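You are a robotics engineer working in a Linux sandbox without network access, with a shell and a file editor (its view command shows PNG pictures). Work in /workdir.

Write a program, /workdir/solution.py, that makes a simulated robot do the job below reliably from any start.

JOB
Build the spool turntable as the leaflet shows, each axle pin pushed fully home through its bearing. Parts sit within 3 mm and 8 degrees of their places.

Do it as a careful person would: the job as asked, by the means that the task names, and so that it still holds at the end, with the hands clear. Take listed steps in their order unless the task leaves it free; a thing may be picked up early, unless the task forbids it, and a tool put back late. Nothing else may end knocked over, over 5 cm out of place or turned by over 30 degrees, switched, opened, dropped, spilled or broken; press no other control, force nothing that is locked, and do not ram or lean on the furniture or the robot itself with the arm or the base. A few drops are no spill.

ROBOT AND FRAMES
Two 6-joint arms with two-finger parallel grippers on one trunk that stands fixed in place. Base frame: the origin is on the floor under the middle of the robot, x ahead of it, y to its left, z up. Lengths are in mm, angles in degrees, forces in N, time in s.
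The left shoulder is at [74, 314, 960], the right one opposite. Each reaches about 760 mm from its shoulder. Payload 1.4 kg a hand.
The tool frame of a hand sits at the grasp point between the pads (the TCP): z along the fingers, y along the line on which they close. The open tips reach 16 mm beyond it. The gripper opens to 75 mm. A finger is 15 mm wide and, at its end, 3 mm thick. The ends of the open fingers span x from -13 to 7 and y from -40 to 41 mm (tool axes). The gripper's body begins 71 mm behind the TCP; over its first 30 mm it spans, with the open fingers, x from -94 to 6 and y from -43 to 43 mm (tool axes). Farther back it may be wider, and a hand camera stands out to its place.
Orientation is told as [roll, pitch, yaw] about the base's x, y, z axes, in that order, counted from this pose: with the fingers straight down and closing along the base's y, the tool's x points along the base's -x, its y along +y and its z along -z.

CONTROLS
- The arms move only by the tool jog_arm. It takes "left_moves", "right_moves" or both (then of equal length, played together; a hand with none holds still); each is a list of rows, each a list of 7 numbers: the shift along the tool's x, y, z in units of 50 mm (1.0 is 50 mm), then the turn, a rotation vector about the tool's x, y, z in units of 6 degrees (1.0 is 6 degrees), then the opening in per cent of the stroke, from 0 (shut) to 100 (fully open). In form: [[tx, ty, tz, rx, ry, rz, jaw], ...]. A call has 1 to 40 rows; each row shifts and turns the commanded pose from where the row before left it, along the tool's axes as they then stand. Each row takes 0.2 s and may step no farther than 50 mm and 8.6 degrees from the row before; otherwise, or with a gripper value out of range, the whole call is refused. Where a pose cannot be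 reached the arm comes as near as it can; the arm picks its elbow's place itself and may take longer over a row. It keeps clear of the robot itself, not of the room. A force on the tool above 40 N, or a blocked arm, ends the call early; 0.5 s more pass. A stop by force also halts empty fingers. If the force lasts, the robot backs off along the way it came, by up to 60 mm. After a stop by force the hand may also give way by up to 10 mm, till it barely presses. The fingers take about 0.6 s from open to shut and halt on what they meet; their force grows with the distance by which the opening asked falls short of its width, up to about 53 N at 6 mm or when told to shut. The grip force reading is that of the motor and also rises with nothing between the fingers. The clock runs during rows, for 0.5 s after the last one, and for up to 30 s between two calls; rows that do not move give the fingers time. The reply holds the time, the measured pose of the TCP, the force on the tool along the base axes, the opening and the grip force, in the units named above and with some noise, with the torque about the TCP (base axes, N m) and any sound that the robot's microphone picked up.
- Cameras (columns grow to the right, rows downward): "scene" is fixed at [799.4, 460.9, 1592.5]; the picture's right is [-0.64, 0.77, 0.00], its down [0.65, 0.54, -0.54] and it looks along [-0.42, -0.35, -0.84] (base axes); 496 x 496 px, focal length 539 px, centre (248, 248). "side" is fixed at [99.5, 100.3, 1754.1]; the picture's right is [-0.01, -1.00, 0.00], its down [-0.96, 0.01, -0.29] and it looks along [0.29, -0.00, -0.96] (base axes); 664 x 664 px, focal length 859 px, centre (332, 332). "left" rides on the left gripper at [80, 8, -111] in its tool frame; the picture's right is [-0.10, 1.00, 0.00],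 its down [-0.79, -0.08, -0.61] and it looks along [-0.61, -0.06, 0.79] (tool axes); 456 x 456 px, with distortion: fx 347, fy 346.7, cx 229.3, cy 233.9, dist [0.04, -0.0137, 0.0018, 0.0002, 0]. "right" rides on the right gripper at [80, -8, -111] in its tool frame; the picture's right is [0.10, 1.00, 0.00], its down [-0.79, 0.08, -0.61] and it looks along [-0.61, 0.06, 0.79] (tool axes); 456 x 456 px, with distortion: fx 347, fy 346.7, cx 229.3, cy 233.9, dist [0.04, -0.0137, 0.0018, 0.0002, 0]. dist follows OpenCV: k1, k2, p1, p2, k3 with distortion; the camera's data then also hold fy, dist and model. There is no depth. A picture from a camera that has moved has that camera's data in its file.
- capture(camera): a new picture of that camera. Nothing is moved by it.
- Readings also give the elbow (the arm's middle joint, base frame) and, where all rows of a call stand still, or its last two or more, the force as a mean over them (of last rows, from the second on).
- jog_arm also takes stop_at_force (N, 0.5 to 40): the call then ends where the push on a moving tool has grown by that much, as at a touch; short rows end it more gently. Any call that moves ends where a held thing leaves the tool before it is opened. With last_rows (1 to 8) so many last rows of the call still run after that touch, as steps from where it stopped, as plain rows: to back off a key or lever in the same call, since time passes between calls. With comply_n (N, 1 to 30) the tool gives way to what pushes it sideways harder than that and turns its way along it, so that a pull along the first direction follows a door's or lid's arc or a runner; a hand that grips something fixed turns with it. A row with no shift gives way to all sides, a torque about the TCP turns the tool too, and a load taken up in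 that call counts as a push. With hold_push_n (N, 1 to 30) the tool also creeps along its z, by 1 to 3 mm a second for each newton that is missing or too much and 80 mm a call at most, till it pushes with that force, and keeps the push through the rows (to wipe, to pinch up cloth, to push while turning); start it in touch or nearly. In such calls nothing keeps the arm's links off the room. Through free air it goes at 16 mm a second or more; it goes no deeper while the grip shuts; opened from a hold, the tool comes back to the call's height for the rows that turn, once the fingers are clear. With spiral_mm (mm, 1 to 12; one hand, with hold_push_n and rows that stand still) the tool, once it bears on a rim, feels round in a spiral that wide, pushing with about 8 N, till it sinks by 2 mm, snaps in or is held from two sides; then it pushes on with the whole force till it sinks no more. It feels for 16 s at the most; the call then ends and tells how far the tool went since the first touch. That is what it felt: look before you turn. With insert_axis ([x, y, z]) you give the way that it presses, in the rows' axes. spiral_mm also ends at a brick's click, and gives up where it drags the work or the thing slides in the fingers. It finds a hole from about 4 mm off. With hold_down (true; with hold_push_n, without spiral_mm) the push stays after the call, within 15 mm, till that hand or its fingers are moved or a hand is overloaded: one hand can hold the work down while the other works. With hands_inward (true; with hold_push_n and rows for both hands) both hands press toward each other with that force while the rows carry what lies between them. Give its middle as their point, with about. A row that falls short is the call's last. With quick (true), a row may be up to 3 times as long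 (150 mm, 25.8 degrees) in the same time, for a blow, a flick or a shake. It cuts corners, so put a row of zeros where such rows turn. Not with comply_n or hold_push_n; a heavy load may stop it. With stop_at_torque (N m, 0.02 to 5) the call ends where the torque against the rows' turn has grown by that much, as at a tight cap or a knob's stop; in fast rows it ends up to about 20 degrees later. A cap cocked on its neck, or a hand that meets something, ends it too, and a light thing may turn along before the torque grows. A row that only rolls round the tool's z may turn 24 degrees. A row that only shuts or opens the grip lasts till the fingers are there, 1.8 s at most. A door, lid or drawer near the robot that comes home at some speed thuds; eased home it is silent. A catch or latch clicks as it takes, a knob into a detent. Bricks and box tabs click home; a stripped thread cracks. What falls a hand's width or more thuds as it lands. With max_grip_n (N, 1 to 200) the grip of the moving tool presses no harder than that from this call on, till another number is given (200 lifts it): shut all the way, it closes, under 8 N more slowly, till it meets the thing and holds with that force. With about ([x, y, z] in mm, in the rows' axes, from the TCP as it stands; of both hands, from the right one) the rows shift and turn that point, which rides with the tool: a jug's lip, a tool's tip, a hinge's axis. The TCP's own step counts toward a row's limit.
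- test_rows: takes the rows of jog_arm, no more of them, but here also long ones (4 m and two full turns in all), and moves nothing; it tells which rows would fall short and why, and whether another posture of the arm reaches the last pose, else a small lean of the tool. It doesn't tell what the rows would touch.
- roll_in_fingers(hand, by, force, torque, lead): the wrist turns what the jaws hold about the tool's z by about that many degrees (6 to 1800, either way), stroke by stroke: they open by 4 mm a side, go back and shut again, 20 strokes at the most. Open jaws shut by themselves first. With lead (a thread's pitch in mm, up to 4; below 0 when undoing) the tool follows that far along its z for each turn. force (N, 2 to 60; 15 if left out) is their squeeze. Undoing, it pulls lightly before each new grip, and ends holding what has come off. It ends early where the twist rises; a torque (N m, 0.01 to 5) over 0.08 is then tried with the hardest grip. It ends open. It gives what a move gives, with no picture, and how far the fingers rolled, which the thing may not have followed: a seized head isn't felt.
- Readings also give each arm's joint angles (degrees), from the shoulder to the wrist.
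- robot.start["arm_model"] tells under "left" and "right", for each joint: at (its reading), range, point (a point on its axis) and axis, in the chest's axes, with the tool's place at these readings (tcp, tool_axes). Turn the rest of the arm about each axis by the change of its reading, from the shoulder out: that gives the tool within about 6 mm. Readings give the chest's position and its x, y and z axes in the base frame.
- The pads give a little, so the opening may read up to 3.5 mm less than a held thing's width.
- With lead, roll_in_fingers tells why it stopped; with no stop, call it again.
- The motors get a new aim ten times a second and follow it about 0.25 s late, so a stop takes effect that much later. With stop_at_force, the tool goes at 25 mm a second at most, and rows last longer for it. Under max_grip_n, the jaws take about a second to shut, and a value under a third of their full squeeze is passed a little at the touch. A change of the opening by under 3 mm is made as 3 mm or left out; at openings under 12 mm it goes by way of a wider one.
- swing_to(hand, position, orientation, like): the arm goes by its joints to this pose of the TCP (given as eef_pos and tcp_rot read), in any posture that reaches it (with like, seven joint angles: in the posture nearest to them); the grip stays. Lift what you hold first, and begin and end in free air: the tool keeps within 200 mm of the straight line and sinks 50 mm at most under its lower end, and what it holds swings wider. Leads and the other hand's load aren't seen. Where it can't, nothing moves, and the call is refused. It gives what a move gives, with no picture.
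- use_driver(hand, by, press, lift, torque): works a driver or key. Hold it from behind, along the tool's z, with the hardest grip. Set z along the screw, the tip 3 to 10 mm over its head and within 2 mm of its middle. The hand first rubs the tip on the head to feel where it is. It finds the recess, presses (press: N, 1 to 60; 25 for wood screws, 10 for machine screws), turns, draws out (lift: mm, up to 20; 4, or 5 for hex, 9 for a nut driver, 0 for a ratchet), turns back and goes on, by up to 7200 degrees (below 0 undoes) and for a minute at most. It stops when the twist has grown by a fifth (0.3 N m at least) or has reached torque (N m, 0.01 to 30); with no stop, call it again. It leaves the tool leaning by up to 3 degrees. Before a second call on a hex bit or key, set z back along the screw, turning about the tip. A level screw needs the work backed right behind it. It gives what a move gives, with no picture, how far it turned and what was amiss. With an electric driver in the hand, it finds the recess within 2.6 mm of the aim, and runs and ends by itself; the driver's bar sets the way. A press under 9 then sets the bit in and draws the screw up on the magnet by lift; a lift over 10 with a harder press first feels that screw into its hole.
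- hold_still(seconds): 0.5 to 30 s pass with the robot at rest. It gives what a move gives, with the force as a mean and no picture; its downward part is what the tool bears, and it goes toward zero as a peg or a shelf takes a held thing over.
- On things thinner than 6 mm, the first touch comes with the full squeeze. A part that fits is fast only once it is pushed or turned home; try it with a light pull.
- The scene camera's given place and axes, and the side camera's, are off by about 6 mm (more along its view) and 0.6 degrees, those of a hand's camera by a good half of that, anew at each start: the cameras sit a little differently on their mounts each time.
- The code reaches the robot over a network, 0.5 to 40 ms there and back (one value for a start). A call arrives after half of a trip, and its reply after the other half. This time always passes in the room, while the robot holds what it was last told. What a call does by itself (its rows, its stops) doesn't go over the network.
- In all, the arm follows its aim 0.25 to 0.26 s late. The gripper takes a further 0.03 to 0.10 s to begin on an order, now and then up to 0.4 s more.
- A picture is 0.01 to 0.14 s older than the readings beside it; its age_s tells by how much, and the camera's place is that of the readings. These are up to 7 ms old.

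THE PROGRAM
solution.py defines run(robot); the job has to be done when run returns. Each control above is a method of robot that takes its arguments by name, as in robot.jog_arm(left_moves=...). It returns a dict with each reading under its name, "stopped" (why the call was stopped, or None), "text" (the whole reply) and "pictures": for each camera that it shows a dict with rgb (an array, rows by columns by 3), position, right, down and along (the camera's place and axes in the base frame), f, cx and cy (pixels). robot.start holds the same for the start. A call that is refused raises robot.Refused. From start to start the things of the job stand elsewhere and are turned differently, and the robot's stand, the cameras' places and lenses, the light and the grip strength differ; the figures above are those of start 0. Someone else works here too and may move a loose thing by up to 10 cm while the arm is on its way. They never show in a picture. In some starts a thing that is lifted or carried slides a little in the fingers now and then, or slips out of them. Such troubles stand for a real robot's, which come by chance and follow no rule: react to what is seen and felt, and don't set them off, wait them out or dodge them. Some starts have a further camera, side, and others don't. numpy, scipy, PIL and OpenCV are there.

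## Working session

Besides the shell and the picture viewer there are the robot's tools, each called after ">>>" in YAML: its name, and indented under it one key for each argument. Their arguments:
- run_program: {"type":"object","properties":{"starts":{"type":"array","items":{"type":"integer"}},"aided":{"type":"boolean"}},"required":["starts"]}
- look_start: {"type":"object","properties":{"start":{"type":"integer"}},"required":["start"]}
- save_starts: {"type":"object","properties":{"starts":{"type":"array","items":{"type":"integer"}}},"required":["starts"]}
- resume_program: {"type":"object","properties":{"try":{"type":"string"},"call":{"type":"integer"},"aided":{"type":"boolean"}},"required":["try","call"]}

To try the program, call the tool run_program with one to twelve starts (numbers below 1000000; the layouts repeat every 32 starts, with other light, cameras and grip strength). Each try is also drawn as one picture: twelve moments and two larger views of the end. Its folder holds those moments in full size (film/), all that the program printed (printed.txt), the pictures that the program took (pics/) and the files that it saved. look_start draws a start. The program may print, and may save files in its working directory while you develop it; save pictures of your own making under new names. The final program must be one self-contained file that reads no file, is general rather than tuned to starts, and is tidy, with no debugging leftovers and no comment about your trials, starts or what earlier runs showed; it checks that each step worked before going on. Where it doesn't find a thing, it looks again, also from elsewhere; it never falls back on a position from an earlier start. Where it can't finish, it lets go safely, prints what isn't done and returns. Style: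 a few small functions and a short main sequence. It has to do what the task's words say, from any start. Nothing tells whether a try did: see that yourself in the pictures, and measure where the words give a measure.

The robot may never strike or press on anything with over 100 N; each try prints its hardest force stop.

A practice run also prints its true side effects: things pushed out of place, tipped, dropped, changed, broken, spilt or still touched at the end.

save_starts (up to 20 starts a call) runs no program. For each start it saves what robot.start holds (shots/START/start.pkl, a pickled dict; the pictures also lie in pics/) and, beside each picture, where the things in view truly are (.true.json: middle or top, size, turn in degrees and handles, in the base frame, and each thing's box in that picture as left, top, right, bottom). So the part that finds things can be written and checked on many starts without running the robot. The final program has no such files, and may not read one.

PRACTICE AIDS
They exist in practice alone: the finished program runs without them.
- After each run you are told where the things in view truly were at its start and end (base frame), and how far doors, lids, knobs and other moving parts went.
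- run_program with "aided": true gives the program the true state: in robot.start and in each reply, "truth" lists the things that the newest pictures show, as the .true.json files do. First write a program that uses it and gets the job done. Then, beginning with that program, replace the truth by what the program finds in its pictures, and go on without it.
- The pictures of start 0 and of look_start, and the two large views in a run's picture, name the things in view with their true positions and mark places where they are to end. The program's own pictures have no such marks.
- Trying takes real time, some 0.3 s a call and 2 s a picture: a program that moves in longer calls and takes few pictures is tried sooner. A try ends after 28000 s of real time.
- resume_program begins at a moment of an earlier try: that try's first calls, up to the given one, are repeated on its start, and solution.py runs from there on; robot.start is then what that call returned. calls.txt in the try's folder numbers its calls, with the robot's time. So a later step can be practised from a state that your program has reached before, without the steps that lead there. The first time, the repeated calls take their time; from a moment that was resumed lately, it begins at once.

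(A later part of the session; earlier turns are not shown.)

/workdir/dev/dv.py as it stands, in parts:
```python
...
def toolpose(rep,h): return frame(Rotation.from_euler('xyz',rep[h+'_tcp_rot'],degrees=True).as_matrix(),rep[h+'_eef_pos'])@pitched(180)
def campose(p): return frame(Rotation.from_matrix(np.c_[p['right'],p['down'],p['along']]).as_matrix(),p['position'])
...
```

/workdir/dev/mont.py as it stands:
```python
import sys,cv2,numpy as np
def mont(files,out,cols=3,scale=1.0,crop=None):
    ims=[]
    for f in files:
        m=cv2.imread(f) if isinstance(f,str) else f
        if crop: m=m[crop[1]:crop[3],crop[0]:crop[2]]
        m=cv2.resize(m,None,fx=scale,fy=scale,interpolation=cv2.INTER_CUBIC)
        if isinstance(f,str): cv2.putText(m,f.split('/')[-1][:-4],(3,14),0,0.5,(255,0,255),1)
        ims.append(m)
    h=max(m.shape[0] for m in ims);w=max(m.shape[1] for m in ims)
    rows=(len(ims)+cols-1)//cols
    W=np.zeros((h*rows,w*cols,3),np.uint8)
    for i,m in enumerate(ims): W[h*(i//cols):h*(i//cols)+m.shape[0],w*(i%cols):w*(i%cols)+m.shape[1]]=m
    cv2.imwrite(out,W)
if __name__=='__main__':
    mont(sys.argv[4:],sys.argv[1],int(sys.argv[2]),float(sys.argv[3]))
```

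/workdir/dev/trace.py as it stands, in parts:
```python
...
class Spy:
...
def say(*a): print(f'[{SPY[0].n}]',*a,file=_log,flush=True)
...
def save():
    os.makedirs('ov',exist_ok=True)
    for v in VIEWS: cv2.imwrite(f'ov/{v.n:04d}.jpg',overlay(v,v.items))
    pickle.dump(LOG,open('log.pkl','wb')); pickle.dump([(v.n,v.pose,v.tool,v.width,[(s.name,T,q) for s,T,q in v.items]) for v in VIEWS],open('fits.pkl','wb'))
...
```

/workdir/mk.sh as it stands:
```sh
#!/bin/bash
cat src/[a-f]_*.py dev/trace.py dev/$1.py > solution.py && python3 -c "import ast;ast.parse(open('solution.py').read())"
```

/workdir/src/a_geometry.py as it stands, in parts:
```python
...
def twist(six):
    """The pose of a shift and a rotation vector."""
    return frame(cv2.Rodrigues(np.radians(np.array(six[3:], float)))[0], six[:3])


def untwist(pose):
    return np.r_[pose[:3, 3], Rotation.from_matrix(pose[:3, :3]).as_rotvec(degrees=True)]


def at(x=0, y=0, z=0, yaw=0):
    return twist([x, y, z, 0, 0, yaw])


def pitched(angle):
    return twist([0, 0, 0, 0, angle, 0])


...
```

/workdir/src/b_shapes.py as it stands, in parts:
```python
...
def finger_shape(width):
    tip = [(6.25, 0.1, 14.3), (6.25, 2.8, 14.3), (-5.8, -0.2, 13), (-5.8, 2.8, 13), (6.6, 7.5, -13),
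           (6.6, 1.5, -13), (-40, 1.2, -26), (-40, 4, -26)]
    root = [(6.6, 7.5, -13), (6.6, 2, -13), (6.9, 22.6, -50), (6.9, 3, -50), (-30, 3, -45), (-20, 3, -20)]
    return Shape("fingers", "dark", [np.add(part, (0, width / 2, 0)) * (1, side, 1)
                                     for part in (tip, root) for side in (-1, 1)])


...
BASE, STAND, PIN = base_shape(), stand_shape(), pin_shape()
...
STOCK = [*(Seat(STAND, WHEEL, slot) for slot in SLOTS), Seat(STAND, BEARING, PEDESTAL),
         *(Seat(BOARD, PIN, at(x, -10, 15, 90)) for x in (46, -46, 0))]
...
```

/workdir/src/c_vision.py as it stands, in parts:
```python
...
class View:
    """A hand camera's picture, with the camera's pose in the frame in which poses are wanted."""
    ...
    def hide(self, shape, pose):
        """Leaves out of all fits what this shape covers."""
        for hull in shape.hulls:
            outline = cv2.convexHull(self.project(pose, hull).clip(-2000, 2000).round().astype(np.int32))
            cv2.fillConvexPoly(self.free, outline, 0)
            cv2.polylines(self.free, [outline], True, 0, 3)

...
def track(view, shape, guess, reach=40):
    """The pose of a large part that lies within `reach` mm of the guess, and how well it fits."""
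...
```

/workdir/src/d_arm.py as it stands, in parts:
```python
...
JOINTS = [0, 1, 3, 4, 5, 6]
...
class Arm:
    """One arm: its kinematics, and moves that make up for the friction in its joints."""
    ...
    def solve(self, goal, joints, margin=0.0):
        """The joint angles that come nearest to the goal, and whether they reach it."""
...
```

```bash
cd /workdir; cut -c1-170 runs/014_start0/trace.txt | tail -75; echo ------; cut -c1-170 runs/014_start4/trace.txt
```

```text
[35]   nudged to [-0.2 -0.2  1.2  0.  -0.1 -0.2]
[36]   held upright bearing q0.52 [ -0.5   0.  -17.    0.   14.7   0. ] w 6.2
[36]   track base q0.79 [433.3  30.5 735.1  -0.2   2.4 144.5] moved [ 0.1  0.8  0.1  0.   0.  -0. ]
[36]   steered [ 0.7 -0.4  1.2  0.1 -0.1 -0.2] lean 15
[38]   held upright bearing q0.69 [ -0.5  -0.  -16.8  -0.   14.8  -0. ] w 6.2
[38]   track base q0.82 [432.9  30.9 734.9  -0.2   2.3 144.5] moved [ 0.6 -0.1 -0.2  0.  -0.1 -0. ]
[38]   wheel at [-0.4  0.4  8.7  0.1 -0.   0.2] wanted 8.025863865933148
[39]   grip left 22 -> 22.2 0.0
[41]   track base q0.76 [434.9  30.1 735.5  -0.2   2.5 144.5] moved [-2.1 -0.5  0.5 -0.   0.2  0. ]
[41]   seated upright bearing 0.93 [ 0.3 -0.5 -0.3 -1.   0.  -2.5]
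[41] == pick ['left', '', '', '']
[42]   grip left 25 -> 25.4 0.1
[44]   track bearing stand q0.73 [502.8 253.8 731.8   1.5   0.4 -87.1] moved [-2.6  1.8 -0.6 -0.   0.2  0. ]
[46]   track bearing stand q0.72 [500.9 252.7 731.6   1.5   0.3 -87.3] moved [ 1.  -2.  -0.2  0.  -0.1 -0.2]
[47]   nudge from [ 0.4 -1.3 -0.2 -0.   0.1 -0.2]
[48]   nudged to [ 0.6  0.8 -0.2  0.5  0.1 -0.1]
[49]   track bearing stand q0.72 [500.7 252.2 731.6   1.6   0.3 -87.4] moved [ 0.5 -0.2 -0.   0.1 -0.  -0.1]
[49]   steered [ 0.4  0.2 -0.2  0.5 -0.  -0.1] lean 17
[50]   grip left 0 -> 6.2 52.8
[51] == place_wheel ['left', '']
[53]   held upright bearing q0.53 [ -0.2   0.  -17.8   0.   15.   -0. ] w 6.2
[53]   track base q0.74 [435.8  33.  733.2  -0.4   2.1 144.6] moved [ 1.1 -2.9 -2.2 -0.2 -0.4  0.1]
[55]   held upright bearing q0.71 [ -0.2   0.  -17.8   0.   15.   -0. ] w 6.2
[55]   track base q0.78 [433.9  33.6 732.8  -0.5   2.  144.6] moved [ 1.9  0.6 -0.3 -0.1 -0.1  0. ]
[56]   nudge from [-0.1  0.4 -0.2  0.1 -0.1  0.1]
[56]   nudged to [-0.1  0.4 -0.2  0.1 -0.1  0.1]
[57]   held upright bearing q0.68 [ -0.2   0.  -17.7   0.   15.   -0. ] w 6.2
[57]   track base q0.79 [433.9  34.  732.7  -0.5   2.  144.7] moved [ 0.2 -0.4 -0.1 -0.  -0.   0.1]
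[57]   steered [ 0.3  0.2 -0.4  0.1 -0.2  0.1] lean 17
[59]   held upright bearing q0.64 [ -0.3  -0.  -17.7  -0.   15.   -0. ] w 6.2
[59]   track base q0.79 [433.3  33.9 732.6  -0.6   2.  144.6] moved [ 0.4  0.5 -0.1 -0.  -0.  -0.1]
[59]   wheel at [ 0.7 -0.3  8.7 -0.1 -0.  -0.1] wanted 7.364593450529503
[60]   grip left 22 -> 22.2 0.1
[62]   track base q0.76 [435.1  33.2 733.2  -0.6   2.2 144.6] moved [-1.8 -0.5  0.6  0.   0.2 -0. ]
[62]   seated upright bearing 0.96 [-0.2  0.3 -0.3  1.7 -0.  -0.9]
[62] == pick ['left', '', '', '']
[63]   grip left 25 -> 25.4 0.0
[65]   track bearing stand q0.70 [502.1 254.3 731.    1.6   0.6 -87.4] moved [-2.   1.5 -0.6 -0.1  0.3 -0.1]
[67]   track bearing stand q0.71 [500.5 254.1 730.8   1.6   0.6 -87.5] moved [ 0.1 -1.6 -0.1  0.  -0.  -0.1]
[68]   nudge from [ 0.3 -0.4  0.2 -0.1  0.  -0. ]
[68]   nudged to [ 0.3 -0.4  0.2 -0.1  0.  -0. ]
[69]   track bearing stand q0.70 [500.3 254.2 730.6   1.6   0.6 -87.5] moved [-0.1 -0.3 -0.2  0.   0.   0.1]
[69]   steered [-0.1 -0.3  0.1 -0.1 -0.   0. ] lean 17
[70]   grip left 0 -> 6.2 53.3
[71] == place_wheel ['left', '']
[73]   held upright bearing q0.78 [ -0.4   0.  -17.3  -0.   15.   -0. ] w 6.2
[73]   track base q0.76 [433.4  29.5 734.6   0.2   2.1 144.6] moved [-0.8  4.   1.4  0.7 -0.1  0. ]
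[75]   held upright bearing q0.77 [ -0.4   0.  -17.3  -0.   15.   -0. ] w 6.2
[75]   track base q0.77 [432.4  30.2 734.5   0.2   2.  144.7] moved [ 1.2  0.  -0.1  0.1 -0.1  0. ]
[76]   nudge from [-0.1  0.1  0.2  0.3  0.1 -0.1]
[76]   nudged to [-0.1  0.1  0.2  0.3  0.1 -0.1]
[77]   held upright bearing q0.67 [ -1.    0.  -17.5  -0.   15.   -0. ] w 6.2
[77]   track base q0.77 [432.1  30.2 734.4   0.2   2.  144.7] moved [ 0.3  0.2 -0.1  0.   0.  -0. ]
[77]   steered [-0.   0.1  0.5  0.3  0.1 -0.1] lean 17
[79]   held upright bearing q0.76 [ -0.6  -0.  -17.3  -0.   15.   -0. ] w 6.2
[79]   track base q0.77 [431.3  30.4 734.2   0.1   2.1 144.4] moved [ 0.7  0.4 -0.1 -0.2  0.  -0.2]
[79]   wheel at [-1.1  0.4  6.9  0.2  0.5  0.2] wanted 7.374624626925785
[80]   grip left 22 -> 22.2 0.1
[82]   track base q0.76 [432.6  29.5 734.8   0.2   2.1 144.5] moved [-1.6 -0.1  0.5  0.1  0.   0. ]
[82]   seated upright bearing 0.86 [-0.3 -0.6 -0.1 -0.7  0.  -1.8]
[83]   grip left 30 -> 30.4 0.1
[83] CHECKPOINT
[83] == pick ['left', '', '', '']
[84]   grip left 32 -> 30.4 0.1
[86]   track pin board q0.73 [379.1 237.9 733.5   1.2  -0.6 -74.8] moved [ 0.4 -4.9  0.4  0.  -0.4  0.4]
[88]   track pin board q0.73 [377.4 237.2 733.5   1.4  -0.5 -74.7] moved [ 0.3 -1.9 -0.   0.2  0.1  0.1]
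[89]   nudge from [-0.5 -0.6 -0.1 -0.1 -0.1 -0. ]
[89]   nudged to [-0.5 -0.6 -0.1 -0.1 -0.1 -0. ]
[90]   track pin board q0.72 [377.4 237.6 733.3   1.4  -0.5 -74.5] moved [-0.4  0.1 -0.2  0.   0.   0.2]
[90]   steered [-0.2 -0.3 -0.3 -0.1 -0.1  0.2] lean 31
[91]   grip left 0 -> 12.9 53.3
[92] == hold_base ['right', 'left', '', '']
[93]   grip right 0 -> 0.0 0.2
[95]   track base q0.41 [453.   70.  741.4  -1.7   2.5 146. ] moved [  6.7 -44.8   7.   -1.9   0.5   1.6]
[95] TROUBLE in hold_base : the right hand cannot reach [490.  44. 845.]
------
[3]   discover platter [ 503.4 -227.5  729.5   -0.4   -1.7    0.4]
[6]   discover base None
[6]   discover bearing stand [619.2 163.9 746.7   4.2   0.2 -95.1]
[6]   discover pin board [ 517.9  205.   740.6    3.4    0.4 -112.7]
[8]   discover base [493.2 -75.2 742.1  -3.6   0.3  55.4]
[8] == set_base ['left', 'right']
[8] == shift_base ['left', array([ 0., 60.,  0.]), np.float64(-31.0)]
[9]   grip left 34 -> 34.3 0.0
[11]   track base q0.69 [491.8 -67.  737.   -3.6  -0.1  55.4] moved [ 6.   6.1 -4.7 -0.  -0.4  0. ]
[13]   track base q0.64 [488.2 -63.6 737.2  -3.5  -0.1  55.7] moved [ 0.8  4.9  0.6  0.1 -0.   0.2]
[14]   nudge from [ 1.1 -0.4  1.3  0.   0.2  0.3]
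[14]   nudged to [ 1.1 -0.4  1.3  0.   0.2  0.3]
[15]   track base q0.62 [486.8 -64.7 737.3  -3.5  -0.2  55.5] moved [-1.7  0.6  0.1 -0.  -0.1 -0.2]
[15]   steered [-0.6  0.1  1.4  0.   0.1  0.2] lean 24
[16]   grip left 0 -> 14.4 21.8
[18]   grip left 34 -> 34.4 0.1
[20]   track base q0.68 [488.5  -4.8 736.7  -3.   -2.2  24.2] moved [ 2.3 -2.7 -6.2 -0.3 -0.1 -0.1]
[20] == pick ['left', '', '', '']
[21]   grip left 25 -> 25.4 0.0
[23]   track bearing stand q0.65 [621.3 173.4 737.1   3.2   0.  -95.3] moved [-9.6  0.5 -9.7 -1.  -0.2 -0.2]
[25]   track bearing stand q0.69 [615.1 175.7 735.1   3.1   0.2 -95.1] moved [-1.7 -6.5 -1.6 -0.1  0.2  0.2]
[26]   nudge from [-0.4  1.   3.   0.   0.3 -0.1]
[32]   nudged to [ 1.5 -0.4  0.6  0.3 -0.4 -0.1]
[33]   track bearing stand q0.61 [613.7 175.9 735.5   3.3   0.2 -95.1] moved [-0.1 -1.4  0.5  0.2 -0.  -0. ]
[33]   steered [-0.  -0.3  1.   0.3 -0.6 -0.1] lean 23
[34]   grip left 0 -> 6.2 54.9
[35] == place_wheel ['left', '']
[37]   held upright bearing q0.51 [ -3.1   0.  -18.6  -0.   19.7   0. ] w 6.2
[37]   track base q0.67 [486.6  -8.5 736.2  -3.2  -1.6  23.9] moved [-3.3 -2.6 -0.5 -0.2  0.6 -0.3]
[39]   held upright bearing q0.58 [ -3.    0.  -18.8   0.   19.6  -0. ] w 6.2
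[39]   track base q0.69 [484.5  -6.9 736.6  -3.2  -1.6  24. ] moved [-1.3  2.3  0.5  0.   0.   0.1]
[40]   nudge from [-0.5  1.   3.3 -0.1  0.  -0. ]
[42]   nudged to [-0.1  0.4  0.6 -0.3 -0.2  0.4]
[43]   held upright bearing q0.52 [ -3.1   0.  -18.8   0.   19.7  -0. ] w 6.2
[43]   track base q0.70 [484.   -6.5 736.4  -3.1  -1.6  24. ] moved [-0.3  0.6 -0.2  0.1 -0.   0. ]
[43]   steered [ 0.1 -0.2  0.5 -0.4 -0.1  0.4] lean 16
[45]   held upright bearing q0.47 [ -3.2  -0.  -18.6  -0.   19.7  -0. ] w 6.2
[45]   track base q0.71 [484.7  -6.8 736.3  -3.1  -1.6  23.4] moved [ 0.6 -0.6 -0.1 -0.   0.1 -0.6]
[45]   wheel at [ 0.3  0.5  8.8  0.1 -0.   0.3] wanted 5.581466383257371
[46]   grip left 22 -> 22.2 0.1
[48]   track base q0.68 [486.8  -8.6 736.5  -3.3  -1.7  22.9] moved [ 1.2 -2.4  0.1 -0.2 -0.1 -0.5]
[48]   seated upright bearing 0.93 [-0.4 -0.6 -0.2 -2.   0.  -1. ]
[48] == pick ['left', '', '', '']
[49]   grip left 25 -> 25.2 0.0
[51]   track bearing stand q0.64 [616.6 177.3 734.8   3.2   0.5 -95.2] moved [-1.6  2.7 -0.9 -0.1  0.3 -0.1]
[53]   track bearing stand q0.67 [612.6 176.7 734.6   3.3   0.3 -95.4] moved [ 0.9 -3.9  0.1  0.2 -0.2 -0.2]
[54]   nudge from [-1.4 -0.4  1.5  0.  -0.  -0.2]
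[57]   nudged to [ 1.  -0.3  0.1  0.2 -0.6 -0.1]
[58]   track bearing stand q0.63 [612.5 177.3 734.6   3.4   0.3 -95.4] moved [-0.6 -0.1  0.   0.1  0.   0.1]
[58]   steered [ 0.8  0.3  0.1  0.2 -0.7 -0. ] lean 23
[59]   grip left 0 -> 6.5 55.4
[60] == place_wheel ['left', '']
[62]   held upright bearing q0.77 [  0.1   0.  -18.    0.   19.2  -0. ] w 6.5
[62]   track base q0.68 [494.8 -10.9 739.5  -3.6  -2.3  23.2] moved [ 6.6 -5.4  2.5 -0.3 -0.6  0.2]
[64]   held upright bearing q0.77 [  0.2   0.  -18.   -0.   19.2  -0. ] w 6.5
[64]   track base q0.65 [487.7  -5.5 734.2  -2.9  -2.   23.1] moved [-4.6  8.1 -4.6  0.7  0.3  0. ]
[65]   nudge from [ 2.6 -1.9  3.9 -0.2 -0.4 -0. ]
[70]   nudged to [-0.6  0.2 -1.7  0.  -0.2  0. ]
[71]   held upright bearing q0.60 [  0.1   0.  -18.   -0.   19.2  -0. ] w 6.5
[71]   track base q0.66 [487.   -4.9 734.5  -2.9  -1.9  23. ] moved [-0.4  0.8  0.3 -0.   0.1 -0.1]
[71]   nudge from [-1.3  0.7 -1.3 -0.  -0.2 -0.1]
[72]   nudged to [-0.3  0.1  1.1 -0.4 -0.6 -0.1]
[73]   held upright bearing q0.51 [ -0.1  -0.  -18.   -0.   19.2  -0. ] w 6.5
[73]   track base q0.66 [487.1  -5.2 734.7  -2.9  -2.   23.1] moved [ 0.  -0.3  0.2  0.  -0.1  0. ]
[73]   steered [ 0.  -0.2  1.3 -0.4 -0.6 -0.1] lean 18
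[75]   held upright bearing q0.53 [ -0.1   0.  -18.   -0.   19.3  -0. ] w 6.5
[75]   track base q0.69 [486.7  -5.1 734.8  -2.9  -1.9  23.1] moved [-0.4  0.2  0.2 -0.1  0.1  0. ]
[75]   wheel at [ 1.4  0.3  7.4  0.2 -0.  -0.1] wanted 7.178070123524927
[76]   grip left 22 -> 22.6 0.1
[78]   track base q0.67 [488.9  -4.9 732.5  -2.5  -1.8  23.1] moved [ 2.  -0.5 -2.4  0.4  0.  -0. ]
[78]   seated upright bearing 0.74 [ 0.2  0.1 -0.1 -0.2 -0.  -1.8]
[78] == pick ['left', '', '', '']
[79]   grip left 25 -> 25.5 0.1
[81]   track bearing stand q0.13 [610.4 180.2 741.6   4.4   0.9 -95.2] moved [-2.7 -1.9  7.   1.   0.6  0.1]
[81] TROUBLE in pick : the bearing stand is not where it was
```

```bash
cd /workdir; python3 dev/mont.py /tmp/a.jpg 2 0.8 runs/014_start0/ov/0095.jpg runs/014_start4/ov/0081.jpg runs/014_start4/ov/0062.jpg runs/014_start4/ov/0051.jpg
```

```text
(no output)
```

View /tmp/a.jpg

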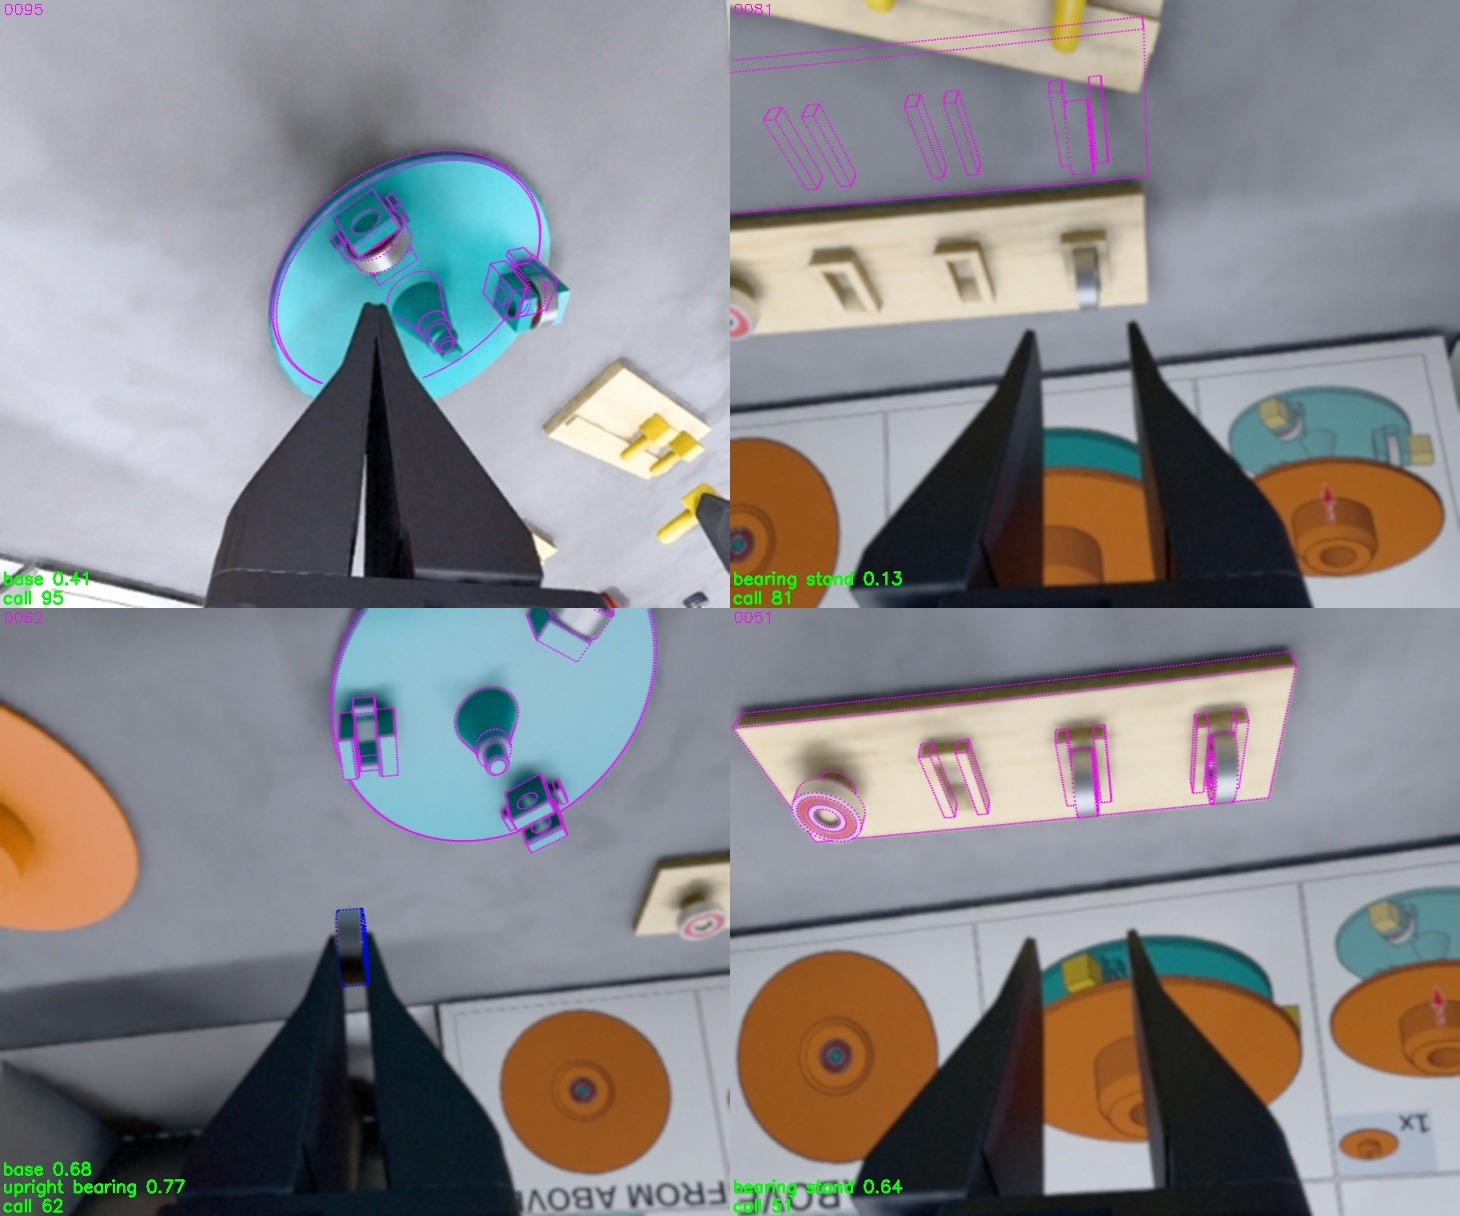

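```bash
cd /workdir; cat > /tmp/t.py <<'E'
exec(open('dev/dv.py').read())
run='runs/014_start4'
L=pickle.load(open(run+'/log.pkl','rb'))
for n,(k,r,a) in enumerate(L):
    if 'left_eef_pos' in r: last=r
    if k=='cap' and 'left' in r['pictures']:
        p=r['pictures']['left']; print(n,untwist(inv(toolpose(last,'left'))@campose(p))[:3],p.get('age_s'),last['left_eef_pos'],last['left_tcp_rot'],last['clock'])
print(L[80][1]['text'][:900]); print(L[81][1]['text'][:600]); print(L[81][1].keys())
for n in (51,62,78,81): print(n,[(t['name'],t['centre']) for t in L[n][1]['truth'] if 'stand' in t['name'] or 'board' in t['name']])
E
python3 /tmp/t.py
```

```text
6 [  79.22    8.48 -110.04] 0.113 [319.8, 218.8, 996.7] [0.3, -8.9, 0.0] 12.3
8 [  79.35    8.55 -110.31] 0.114 [351.4, 40.0, 999.9] [-0.2, -12.1, -20.1] 17.1
11 [  79.12    8.43 -110.5 ] 0.127 [490.2, -70.8, 841.2] [-1.2, -23.6, -24.3] 23.1
13 [  79.18    8.44 -110.32] 0.136 [483.7, -62.7, 779.9] [-0.7, -23.4, -24.9] 26.4
15 [  79.12    8.22 -110.34] 0.13 [480.6, -60.9, 773.5] [-0.3, -23.5, -25.1] 29.1
20 [  79.73    8.54 -110.21] 0.113 [481.3, 1.6, 836.0] [1.9, -23.0, -57.1] 43.1
23 [  79.24    8.33 -110.04] 0.131 [604.2, 140.1, 838.7] [0.5, -22.6, -5.9] 48.2
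25 [  79.13    8.59 -109.9 ] 0.127 [614.3, 149.3, 790.3] [0.0, -24.4, -5.2] 51.6
33 [  78.64    8.5  -110.52] 0.127 [604.5, 152.9, 771.1] [-0.1, -22.7, -5.0] 68.2
37 [  80.46    7.89 -110.5 ] 0.104 [449.6, 27.0, 848.1] [3.3, -14.5, -126.6] 80.7
39 [  80.29    8.08 -111.04] 0.109 [449.0, 22.7, 798.7] [3.8, -15.3, -126.9] 84.1
43 [  80.1     7.78 -110.53] 0.117 [445.3, 24.1, 790.9] [4.0, -15.0, -127.5] 91.2
45 [  80.12    7.83 -110.51] 0.107 [447.0, 23.2, 778.0] [3.7, -15.2, -127.3] 94.9
48 [  80.28    7.89 -110.87] 0.118 [444.9, 24.4, 835.9] [3.3, -15.2, -127.3] 99.6
51 [  78.84    8.33 -110.25] 0.104 [609.8, 196.9, 837.5] [0.3, -23.8, -5.7] 107.9
53 [  78.81    8.42 -110.07] 0.13 [609.6, 198.1, 775.8] [0.6, -22.9, -5.3] 111.3
58 [  79.02    8.57 -110.11] 0.135 [606.6, 199.5, 771.3] [0.1, -22.7, -5.4] 120.5
62 [  78.7     8.29 -110.63] 0.121 [479.2, -55.5, 869.9] [-3.4, -20.0, -6.2] 130.4
64 [  79.04    8.48 -110.11] 0.117 [480.2, -53.2, 799.2] [-2.0, -18.6, -6.3] 134.0
71 [  79.29    8.03 -110.26] 0.136 [475.1, -48.9, 793.1] [-1.6, -17.9, -6.5] 148.0
73 [  79.1     8.29 -110.28] 0.117 [474.3, -48.4, 790.7] [-1.2, -17.5, -6.6] 150.8
75 [  79.28    8.52 -110.  ] 0.113 [475.9, -48.7, 777.7] [-1.4, -18.1, -6.7] 154.4
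78 [  79.53    8.55 -109.59] 0.127 [478.9, -49.8, 844.8] [-1.8, -18.7, -6.5] 158.9
81 [  79.36    8.18 -109.68] 0.126 [623.5, 244.1, 847.8] [0.3, -21.5, -5.5] 164.3
clock: 164.3
left_eef_pos: [623.5, 244.1, 847.8]
left_tcp_rot: [0.3, -21.5, -5.5]
left_wrist_force: [-3.2, -0.3, 0.5]
left_moment: [-0.01, 0.03, -0.02]
left_gripper_width: 25.5
left_gripper_force: 0.2
left_joint angles: [5.8, 71.9, 0.0, 21.5, 65.1, 90.4, 0.2]
left_elbow: [330.2, 272.9, 1042.0]
right_eef_pos: [269.8, -380.3, 959.3]
right_tcp_rot: [0.1, -4.9, 0.0]
right_wrist_force: [0.8, -0.2, 0.1]
right_moment: [0.01, 0.0, 0.0]
right_gripper_width: 75.0
right_gripper_force: 0.0
right_joint angles: [-18.6, -5.3, 0.0, 113.7, 67.0, 88.3, -18.6]
right_elbow: [56.0, -298.9, 1222.9]
left joints allow a turn about the tool's z of: [120.0, -120.0]
chest position: [0.1, -0.1, 959.9]
chest axes: [[1.0, 0.0, 0.0], [0.0, 1.0, 0.0], [0.0, 0.0, 1.0]]
taken
dict_keys(['stopped', 'text', 'taken', 'truth', 'pictures'])
51 [('bearing stand', [609.0, 180.0, 741.0]), ('pin board', [505.0, 217.0, 736.0])]
62 [('bearing stand', [608.0, 180.0, 741.0]), ('pin board', [505.0, 217.0, 736.0])]
78 [('bearing stand', [608.0, 180.0, 741.0]), ('pin board', [505.0, 217.0, 736.0])]
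81 [('bearing stand', [608.0, 180.0, 741.0]), ('pin board', [505.0, 217.0, 736.0])]
```

```bash
cd /workdir; cat > /tmp/t.py <<'E'
exec(open('dev/dv.py').read())
run='runs/014_start4'
L=pickle.load(open(run+'/log.pkl','rb')); F={f[0]:f for f in pickle.load(open(run+'/fits.pkl','rb'))}
def pose6(T): return np.r_[T[:3,3],Rotation.from_matrix(T[:3,:3]).as_euler('xyz',degrees=True)].round(1)
n,vp,tool,w,items=F[81]
p=L[n][1]['pictures']['left']; v=View(p,vp); v.free[365:]=0; v.hide(finger_shape(round(w)),tool)
STOCK[0].filled=STOCK[1].filled=False
G=F[58][4][-1][1]; print(pose6(G))
best=[]
for a in range(-16,17,2):
  for dz in (-20,0,20):
    g=vp@twist([0,0,0,a,0,0])@inv(vp)@at(z=dz)@G
    T,q=track(v,STAND,g,60); best.append((q,a,dz,T))
best.sort(key=lambda b:-b[0])
for q,a,dz,T in best[:4]: print(round(q,2),a,dz,pose6(T))
T=best[0][3]; print('camera true minus read',untwist(inv(tool)@G@inv(T)@tool))
for n in (23,51,80):
    r=[e[1] for e in L[:n+1] if 'left_eef_pos' in e[1]][-1]; print(n,r['left_joint angles'],r['left_elbow'])
print(np.array(L[80][2]['left_moves']).round(2))
print([ (t['name'],t.get('box')) for t in L[81][1]['truth']][:20]); print(L[81][1]['truth'][0])
E
python3 /tmp/t.py
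```

```text
[612.5 177.3 734.6   3.4   0.3 -95.4]
0.63 -10 0 [651.2 173.5 767.7   9.3   0.6 -95.3]
0.63 -8 0 [651.1 173.5 767.7   9.2   0.6 -95.3]
0.63 -12 0 [651.3 173.4 767.7   9.4   0.5 -95.3]
0.63 -8 20 [651.1 173.5 767.8   9.2   0.6 -95.3]
camera true minus read [39.52  0.41 17.    0.25  5.84 -0.05]
23 [17.0, 68.3, 0.0, 31.0, 58.6, 94.8, 10.3] [314.0, 223.0, 1058.1]
51 [11.0, 61.1, 0.0, 45.5, 49.7, 92.4, 4.8] [306.0, 251.9, 1087.8]
80 [5.8, 71.9, 0.0, 21.5, 65.1, 90.4, 0.2] [330.2, 272.9, 1042.0]
[[-0.14  0.01 -0.15  0.15 -0.14 -0.   33.33]
 [-0.17  0.54  0.02 -0.01 -0.03 -0.01 33.33]
 [-0.18  0.65  0.06 -0.05 -0.01 -0.01 33.33]
 [-0.21  0.73  0.08 -0.06 -0.01 -0.02 33.33]
 [-0.22  0.78  0.08 -0.06 -0.01 -0.02 33.33]
 [-0.09  0.79  0.41 -0.12  0.24 -0.   33.33]
 [-0.15  0.75  0.08 -0.07  0.14 -0.02 33.33]
 [-0.2   0.66  0.08 -0.03 -0.   -0.02 33.33]
 [-0.17  0.55  0.07 -0.03 -0.   -0.02 33.33]
 [-0.13  0.42  0.06 -0.02 -0.   -0.01 33.33]
 [-0.08  0.26  0.04 -0.01 -0.   -0.01 33.33]
 [-0.03  0.09  0.01 -0.   -0.   -0.   33.33]
 [ 0.   -0.    0.   -0.   -0.    0.   33.33]
 [ 0.   -0.    0.   -0.   -0.    0.   33.33]
 [ 0.   -0.    0.   -0.   -0.    0.   33.33]
 [-0.12 -0.06 -0.16 -0.08 -0.21 -0.04 33.33]]
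[('teal turntable base', None), ('skate bearing', None), ('yellow axle pin', None), ('skate bearing', None), ('yellow axle pin', None), ('skate bearing', None), ('yellow axle pin', None), ('skate bearing', None), ('orange spool platter', None), ('bearing stand', None), ('pin board', None), ('turntable leaflet', None), ('red scrap tray', None), ('walnut top plate', None), ('plate rest', None), ('blue silicone sock', None)]
{'name': 'teal turntable base', 'centre': [485.0, 8.0, 748.0], 'size': [120.0, 120.0, 37.0], 'yaw': 55.0, 'tilt': 0, 'foot_top_z': [730.0, 767.0]}
```

```bash
cd /workdir; sed -n 76,84p runs/014_start4/calls.txt | cut -c1-200; cat > dev/x1.py <<'E'
def run(robot):
    import time
    robot=Spy(robot)
    try:
        say(robot.start['clock'],robot.start['left_eef_pos'],robot.start['left_joint angles'])
        for i in range(8):
            p=robot.capture(camera='left')['pictures']['left']; say(p['position'],p['along'],p['age_s'])
            time.sleep(0.07)
        for i in range(4):
            r=robot.hold_still(seconds=0.5); say(r['clock'],r['left_eef_pos'],r['left_joint angles'],r['left_wrist_force'])
        p=robot.capture(camera='left')['pictures']['left']; say(p['position'],p['along'],p['age_s'])
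    finally: save()
E
./mk.sh x1
```

```text
76 156.2 s jog_arm
77 158.9 s jog_arm
78 159.0 s capture
79 160.6 s jog_arm
80 164.3 s jog_arm
81 164.4 s capture
```

>>> resume_program:
  try: "014_start4"
  call: 80
  aided: true

```text
start 4: the program ran to its end; ended at 169 s after 13 calls; force stops 0; side effects: none; picture: runs/015_start4/film.png
truly, at the start (base frame, mm): teal turntable base middle [488.0, -52.0, 748.0], turned 88.0 degrees; skate bearing middle [613.0, 248.0, 750.0], turned -149.0 degrees; yellow axle pin middle [521.0, 260.0, 745.0], turned -110.0 degrees; skate bearing middle [610.0, 202.0, 750.0], turned -150.0 degrees; yellow axle pin middle [505.0, 217.0, 745.0], turned -110.0 degrees; skate bearing middle [607.0, 156.0, 750.0], turned -150.0 degrees; yellow axle pin middle [489.0, 173.0, 745.0], turned -110.0 degrees; skate bearing middle [605.0, 112.0, 751.0], turned -93.0 degrees; orange spool platter middle [495.0, -223.0, 746.0], turned 99.0 degrees; knurled collar middle [450.0, 700.0, 736.0], turned -90.0 degrees; blue silicone sock middle [520.0, 650.0, 744.0], turned -90.0 degrees; red scrap tray middle [560.0, 520.0, 741.0], turned -90.0 degrees; orange cooling duct middle [610.0, 660.0, 748.0], turned -90.0 degrees; pin board middle [505.0, 217.0, 736.0], turned -110.0 degrees
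truly, at the end (base frame, mm): teal turntable base middle [485.0, 8.0, 748.0], turned 55.0 degrees; skate bearing middle [612.0, 248.0, 750.0], turned 8.0 degrees; yellow axle pin middle [521.0, 260.0, 745.0], turned -110.0 degrees; skate bearing middle [481.0, -37.0, 747.0], turned 176.0 degrees; yellow axle pin middle [505.0, 217.0, 745.0], turned -110.0 degrees; skate bearing middle [447.0, 35.0, 746.0], turned 55.0 degrees; yellow axle pin middle [489.0, 173.0, 745.0], turned -110.0 degrees; skate bearing middle [604.0, 112.0, 751.0], turned -93.0 degrees; orange spool platter middle [495.0, -223.0, 746.0], turned 99.0 degrees; bearing stand middle [608.0, 180.0, 741.0], turned -93.0 degrees; pin board middle [505.0, 217.0, 736.0], turned -110.0 degrees; turntable leaflet middle [779.0, 185.0, 863.0], turned -90.0 degrees; red scrap tray middle [560.0, 520.0, 741.0], turned -90.0 degrees; walnut top plate middle [945.0, 220.0, 745.0], turned 90.0 degrees; plate rest middle [945.0, 220.0, 736.0], turned 90.0 degrees; blue silicone sock middle [520.0, 650.0, 744.0], turned -90.0 degrees
```

```bash
cd /workdir; cut -c1-200 runs/015_start4/trace.txt; ls runs/015_start4/pics; python3 dev/mont.py /tmp/a.jpg 5 0.62 runs/015_start4/pics/*left.png
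```

```text
[0] 164.3 [623.6, 244.0, 847.7] [5.8, 71.9, 0.0, 21.5, 65.1, 90.4, 0.2]
[1] [510.6 262.7 920.8] [ 0.85 -0.14 -0.52] 0.126
[2] [508.5 262.9 917.3] [ 0.84 -0.14 -0.53] 0.113
[3] [506.  263.1 914.9] [ 0.82 -0.14 -0.55] 0.123
[4] [505.6 263.1 915.1] [ 0.82 -0.14 -0.55] 0.133
[5] [504.7 263.5 914.1] [ 0.82 -0.14 -0.56] 0.12
[6] [503.4 263.5 912.3] [ 0.81 -0.14 -0.56] 0.12
[7] [502.2 263.6 910.7] [ 0.81 -0.13 -0.57] 0.13
[8] [500.7 263.8 908.7] [ 0.8  -0.13 -0.58] 0.107
[9] 166.3 [595.9, 246.7, 811.8] [5.8, 73.2, 0.0, 26.2, 66.9, 90.4, 0.2] [-9.1, 1.3, -1.8]
[10] 167.3 [595.9, 246.7, 811.8] [5.8, 73.2, 0.0, 26.2, 66.9, 90.4, 0.2] [-9.8, 1.5, -2.1]
[11] 168.3 [595.9, 246.7, 811.8] [5.8, 73.2, 0.0, 26.2, 66.9, 90.4, 0.2] [-8.8, 1.2, -1.4]
[12] 169.4 [595.9, 246.7, 811.7] [5.8, 73.2, 0.0, 26.2, 66.9, 90.4, 0.2] [-9.5, 1.7, -0.7]
[13] [494.3 264.2 899.9] [ 0.77 -0.13 -0.62] 0.12
104_left.json
104_left.png
105_left.json
105_left.png
107_left.json
107_left.png
108_left.json
108_left.png
109_left.json
109_left.png
110_left.json
110_left.png
111_left.json
111_left.png
112_left.json
112_left.png
117_left.json
117_left.png
```

View /tmp/a.jpg

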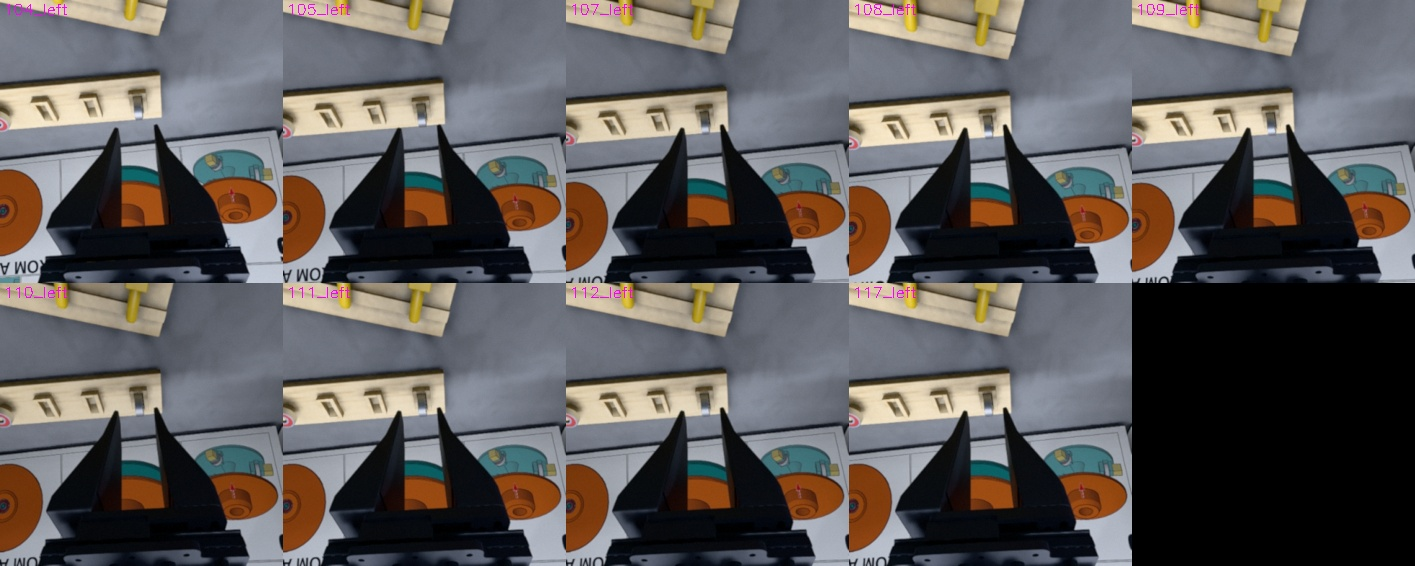

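```bash
cd /workdir; cat > /tmp/t.py <<'E'
exec(open('dev/dv.py').read())
def pose6(T): return np.r_[T[:3,3],Rotation.from_matrix(T[:3,:3]).as_euler('xyz',degrees=True)].round(1)
run='runs/014_start4'
L=pickle.load(open(run+'/log.pkl','rb')); F={f[0]:f for f in pickle.load(open(run+'/fits.pkl','rb'))}
class R: start=L[0][1]
A=Arm(R,'left'); cmd=A.pose; q=A.joints
for n,(k,r,a) in enumerate(L):
    if k=='jog_arm' and 'left_moves' in a:
        qs=[]
        for row in a['left_moves']:
            cmd=cmd@twist(np.r_[np.array(row[:3])*50,np.array(row[3:6])*6]); q,ok=A.solve(cmd,q); qs.append(q)
        m=np.array(r['left_joint angles'])[JOINTS]
        if len(qs)>8: print(n,len(qs),'meas',m,'cmd-meas',q-m,'last lead',qs[-2]-qs[-1],r['left_wrist_force'],ok)
        if n==80: print(np.array(qs))
L2=pickle.load(open('runs/015_start4/log.pkl','rb'))
n,vp,tool,w,items=F[81]; mount=inv(tool)@vp
STOCK[0].filled=STOCK[1].filled=False
G=F[58][4][-1][1]; c0=campose(L[81][1]['pictures']['left']); prev=None
for k,r,a in L2:
    if k!='cap': continue
    p=r['pictures']['left']; vp2=campose(p)@inv(c0)@vp
    v=View(p,vp2); v.free[365:]=0; v.hide(finger_shape(round(w)),vp2@inv(mount))
    T,q=max((track(v,STAND,vp2@twist([0,0,0,a,0,0])@inv(vp2)@G,60) for a in (-16,-10,-4,0)),key=lambda f:f[1])
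    t=vp2@inv(mount); print(round(q,2),'read',pose6(t@pitched(180)),'true',pose6(G@inv(T)@t@pitched(180)))
E
python3 /tmp/t.py
```

```text
1 12 meas [-18.3  -6.2 114.4  66.9  88.5 -18.5] cmd-meas [-0.21  0.71 -0.73  0.18 -0.08  0.05] last lead [ 0.4  -1.4   0.85  0.7   0.55  0.5 ] [0.1, -0.1, 0.1] True
5 12 meas [16.5  1.4 98.4 71.6 92.8 16.3] cmd-meas [-0.38 -0.5  -0.21 -0.19 -0.12 -0.28] last lead [ 0.39  1.37 -0.82  0.71  0.54  0.5 ] [0.0, 1.4, -0.3] True
7 12 meas [41.3 25.9 67.2 75.5 94.2 20.7] cmd-meas [-0.15 -0.34 -0.26  0.11  0.04  0.12] last lead [ 0.38  1.31 -0.79  0.68  0.54 -0.49] [-0.2, 0.0, -0.4] True
10 13 meas [41.2 65.8 35.4 55.8 95.5 15.5] cmd-meas [ 0.18 -1.13  1.68 -0.93  0.14 -0.1 ] last lead [ 0.39  1.29 -0.76  0.67  0.55 -0.47] [1.2, -0.8, -0.1] True
12 12 meas [41.1 64.4 52.2 40.7 95.7 14.9] cmd-meas [ 0.12 -0.77 -0.09  0.01  0.27 -0.07] last lead [-0.41  1.28  0.71 -0.64  0.56 -0.48] [0.1, -0.2, -1.7] True
14 9 meas [41.3 63.8 54.9 38.6 96.1 15. ] cmd-meas [-0.08 -0.86 -0.06  0.15  0.08  0.03] last lead [ 0.   -1.28  0.66 -0.61  0.57  0.48] [-0.7, 1.1, -0.5] True
17 29 meas [ 34.7  53.2  74.   30.7  83.3 -20.6] cmd-meas [ 0.11  0.13 -0.74 -0.15 -0.22 -0.15] last lead [-0.4   1.29  0.65 -0.59 -0.56 -0.49] [0.4, -0.9, -0.6] True
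19 11 meas [ 34.9  48.7  68.7  40.5  83.3 -20.6] cmd-meas [-0.05 -0.52 -0.55  0.31 -0.15 -0.14] last lead [ 0.   -1.33 -0.62  0.61  0.    0.  ] [0.8, -1.1, 0.3] True
22 14 meas [17.  68.3 31.  58.6 94.8 10.3] cmd-meas [-0.11 -1.66  1.16 -1.84  0.04  0.18] last lead [-0.41  1.33 -0.57  0.6   0.57  0.5 ] [-0.9, 0.2, -1.1] True
24 12 meas [15.7 68.6 41.9 45.6 94.3  9.6] cmd-meas [-0.08 -0.   -0.44 -0.12 -0.16  0.06] last lead [-0.41  1.3   0.52 -0.54 -0.58 -0.52] [-2.9, 0.6, -0.4] True
26 13 meas [15.8 68.2 47.3 41.5 94.4  9.8] cmd-meas [-0.22 -0.45 -0.67  0.59 -0.19 -0.06] last lead [-0.42 -1.36  0.47 -0.5   0.    0.53] [-1.4, 0.0, 0.0] True
35 12 meas [15.5 65.1 37.7 54.1 93.9  9.7] cmd-meas [-0.19  0.29 -0.41  0.27 -0.15 -0.07] last lead [-0.    1.35 -0.71  0.71 -0.   -0.  ] [0.5, 0.3, -0.3] True
36 32 meas [ 35.1  47.3  66.8  62.9  75.4 -90.7] cmd-meas [ 0.04 -0.63  0.32 -0.34 -0.18  0.12] last lead [ 0.42 -1.4  -0.76  0.74  0.68 -0.52] [-0.1, -0.3, 0.2] True
38 12 meas [ 35.3  50.6  72.5  53.4  74.6 -90.6] cmd-meas [ 0.13 -0.42  0.54 -0.52 -0.03 -0.01] last lead [ 0.43  1.44  0.74 -0.72 -0.68 -0.  ] [-0.8, 1.4, -0.7] True
40 9 meas [ 35.5  50.5  75.1  50.8  74.7 -90.6] cmd-meas [ 0.02 -0.4  -0.31  0.49 -0.05  0.02] last lead [ 0.44 -1.43  0.76 -0.74  0.67 -0.  ] [-0.4, -0.2, -0.4] True
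44 14 meas [ 35.4  52.1  74.7  49.8  74.8 -90.9] cmd-meas [ 0.13 -0.26  0.33 -0.31 -0.09  0.19] last lead [-0.    1.42 -0.72 -0.7  -0.68  0.56] [0.5, 0.3, -0.2] True
47 12 meas [ 35.4  47.4  69.4  60.2  74.8 -91. ] cmd-meas [ 0.14 -0.45 -0.45  0.24 -0.07 -0.  ] last lead [ 0.   -1.42 -0.73  0.7   0.    0.  ] [-1.0, 0.2, -0.6] True
50 30 meas [11.  61.1 45.5 49.7 92.4  4.8] cmd-meas [-0.12 -0.25  0.33 -0.18 -0.05  0.23] last lead [-0.44  1.42 -0.74  0.69  0.68  0.56] [-1.3, 0.9, -0.4] True
52 12 meas [10.9 65.6 50.6 41.  92.8  5.2] cmd-meas [-0.22 -0.55 -0.13  0.17 -0.26 -0.22] last lead [-0.45  1.44  0.71 -0.67  0.68  0.58] [-0.2, -0.3, -0.5] True
54 9 meas [10.7 65.1 53.2 38.6 92.4  4.9] cmd-meas [-0.11 -1.07  0.68 -0.2  -0.21 -0.23] last lead [-0.46 -1.42  0.68 -0.65 -0.67 -0.56] [1.4, -0.5, 0.5] True
60 12 meas [10.7 61.3 45.9 50.3 92.1  4.8] cmd-meas [-0.21 -0.64  0.36 -0.54 -0.14 -0.11] last lead [ 0.   -1.46 -0.46  0.83  0.   -0.  ] [2.3, -0.6, 0.0] True
61 19 meas [40.3 64.3 31.1 65.9 98.2 32.2] cmd-meas [-0.06  0.12  2.04 -0.63 -0.15 -0.02] last lead [ 0.45  1.44 -0.42  0.79  0.64  0.6 ] [-2.3, 1.9, 0.5] True
63 13 meas [40.2 67.4 40.9 55.  98.5 32.3] cmd-meas [-0.11 -0.41  1.05 -0.24 -0.02 -0.1 ] last lead [-0.45  1.5   0.41 -0.78  0.64  0.6 ] [0.4, -0.6, 0.3] True
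65 10 meas [40.2 65.4 47.3 51.6 98.5 32.3] cmd-meas [-0.06 -0.06 -0.14  0.26  0.04 -0.07] last lead [ 0.45 -1.48  0.41 -0.75  0.64  0.  ] [-2.3, 2.3, 0.0] True
74 13 meas [40.2 67.1 46.4 50.6 98.7 32. ] cmd-meas [-0.03 -0.98  1.08 -0.74 -0.12  0.09] last lead [ 0.   -1.22  0.45 -0.5   0.   -0.65] [1.8, -1.5, 1.7] True
77 11 meas [40.1 65.5 34.3 63.4 98.7 32. ] cmd-meas [ 0.01 -0.85  2.19 -1.01 -0.04 -0.1 ] last lead [-0.    1.21 -0.41  0.48 -0.   -0.  ] [2.0, -0.8, -0.3] True
80 16 meas [ 5.8 71.9 21.5 65.1 90.4  0.2] cmd-meas [-0.13 -0.76  4.49 -0.95  0.01 -0.1 ] last lead [-0.46  1.18 -0.35  0.41 -0.64 -0.65] [-3.2, -0.3, 0.5] True
[[39.68 63.73 36.33 62.22 98.2  31.34]
 [36.74 59.91 43.58 58.24 97.42 28.55]
 [33.17 57.17 49.11 55.11 96.59 25.23]
 [29.06 55.41 52.78 52.85 95.62 21.42]
 [24.64 54.72 54.42 51.57 94.55 17.33]
 [20.19 57.58 53.1  51.35 93.46 13.22]
 [15.99 59.05 50.65 53.05 92.42  9.35]
 [12.29 61.4  46.45 54.77 91.5   5.94]
 [ 9.26 64.43 40.86 57.27 90.75  3.16]
 [ 7.03 67.76 34.52 60.24 90.2   1.11]
 [ 5.67 70.85 28.53 63.14 89.87 -0.13]
 [ 5.21 72.31 25.64 64.56 89.76 -0.55]
 [ 5.21 72.31 25.64 64.56 89.76 -0.55]
 [ 5.21 72.31 25.64 64.56 89.76 -0.55]
 [ 5.21 72.31 25.64 64.56 89.76 -0.55]
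 [ 5.67 71.14 25.99 64.15 90.41  0.1 ]]
0.63 read [623.4 244.2 847.8   0.3 -21.5  -5.5] true [593.1 247.5 817.6   0.1 -15.6  -5.4]
0.64 read [619.9 244.5 842.1   0.3 -20.4  -5.5] true [589.6 247.8 812.9   0.2 -14.8  -5.4]
0.63 read [615.8 244.9 837.4   0.3 -19.2  -5.5] true [585.9 248.2 808.4   0.3 -13.7  -5.3]
0.62 read [615.2 244.9 837.2   0.3 -19.   -5.5] true [583.4 248.6 806.1   0.3 -13.   -5.3]
0.63 read [613.8 245.4 835.6   0.3 -18.7  -5.5] true [584.3 248.5 809.    0.2 -13.5  -5.4]
0.62 read [611.7 245.4 832.6   0.3 -18.1  -5.5] true [585.  248.4 810.4   0.2 -13.8  -5.4]
0.64 read [609.6 245.6 829.8   0.3 -17.5  -5.5] true [585.  248.5 810.1   0.1 -13.9  -5.4]
0.64 read [607.2 245.9 826.6   0.3 -16.8  -5.5] true [585.  248.5 810.2   0.1 -13.9  -5.4]
0.63 read [596.5 246.8 812.4   0.4 -13.9  -5.5] true [585.1 248.4 810.1   0.1 -14.   -5.4]
```

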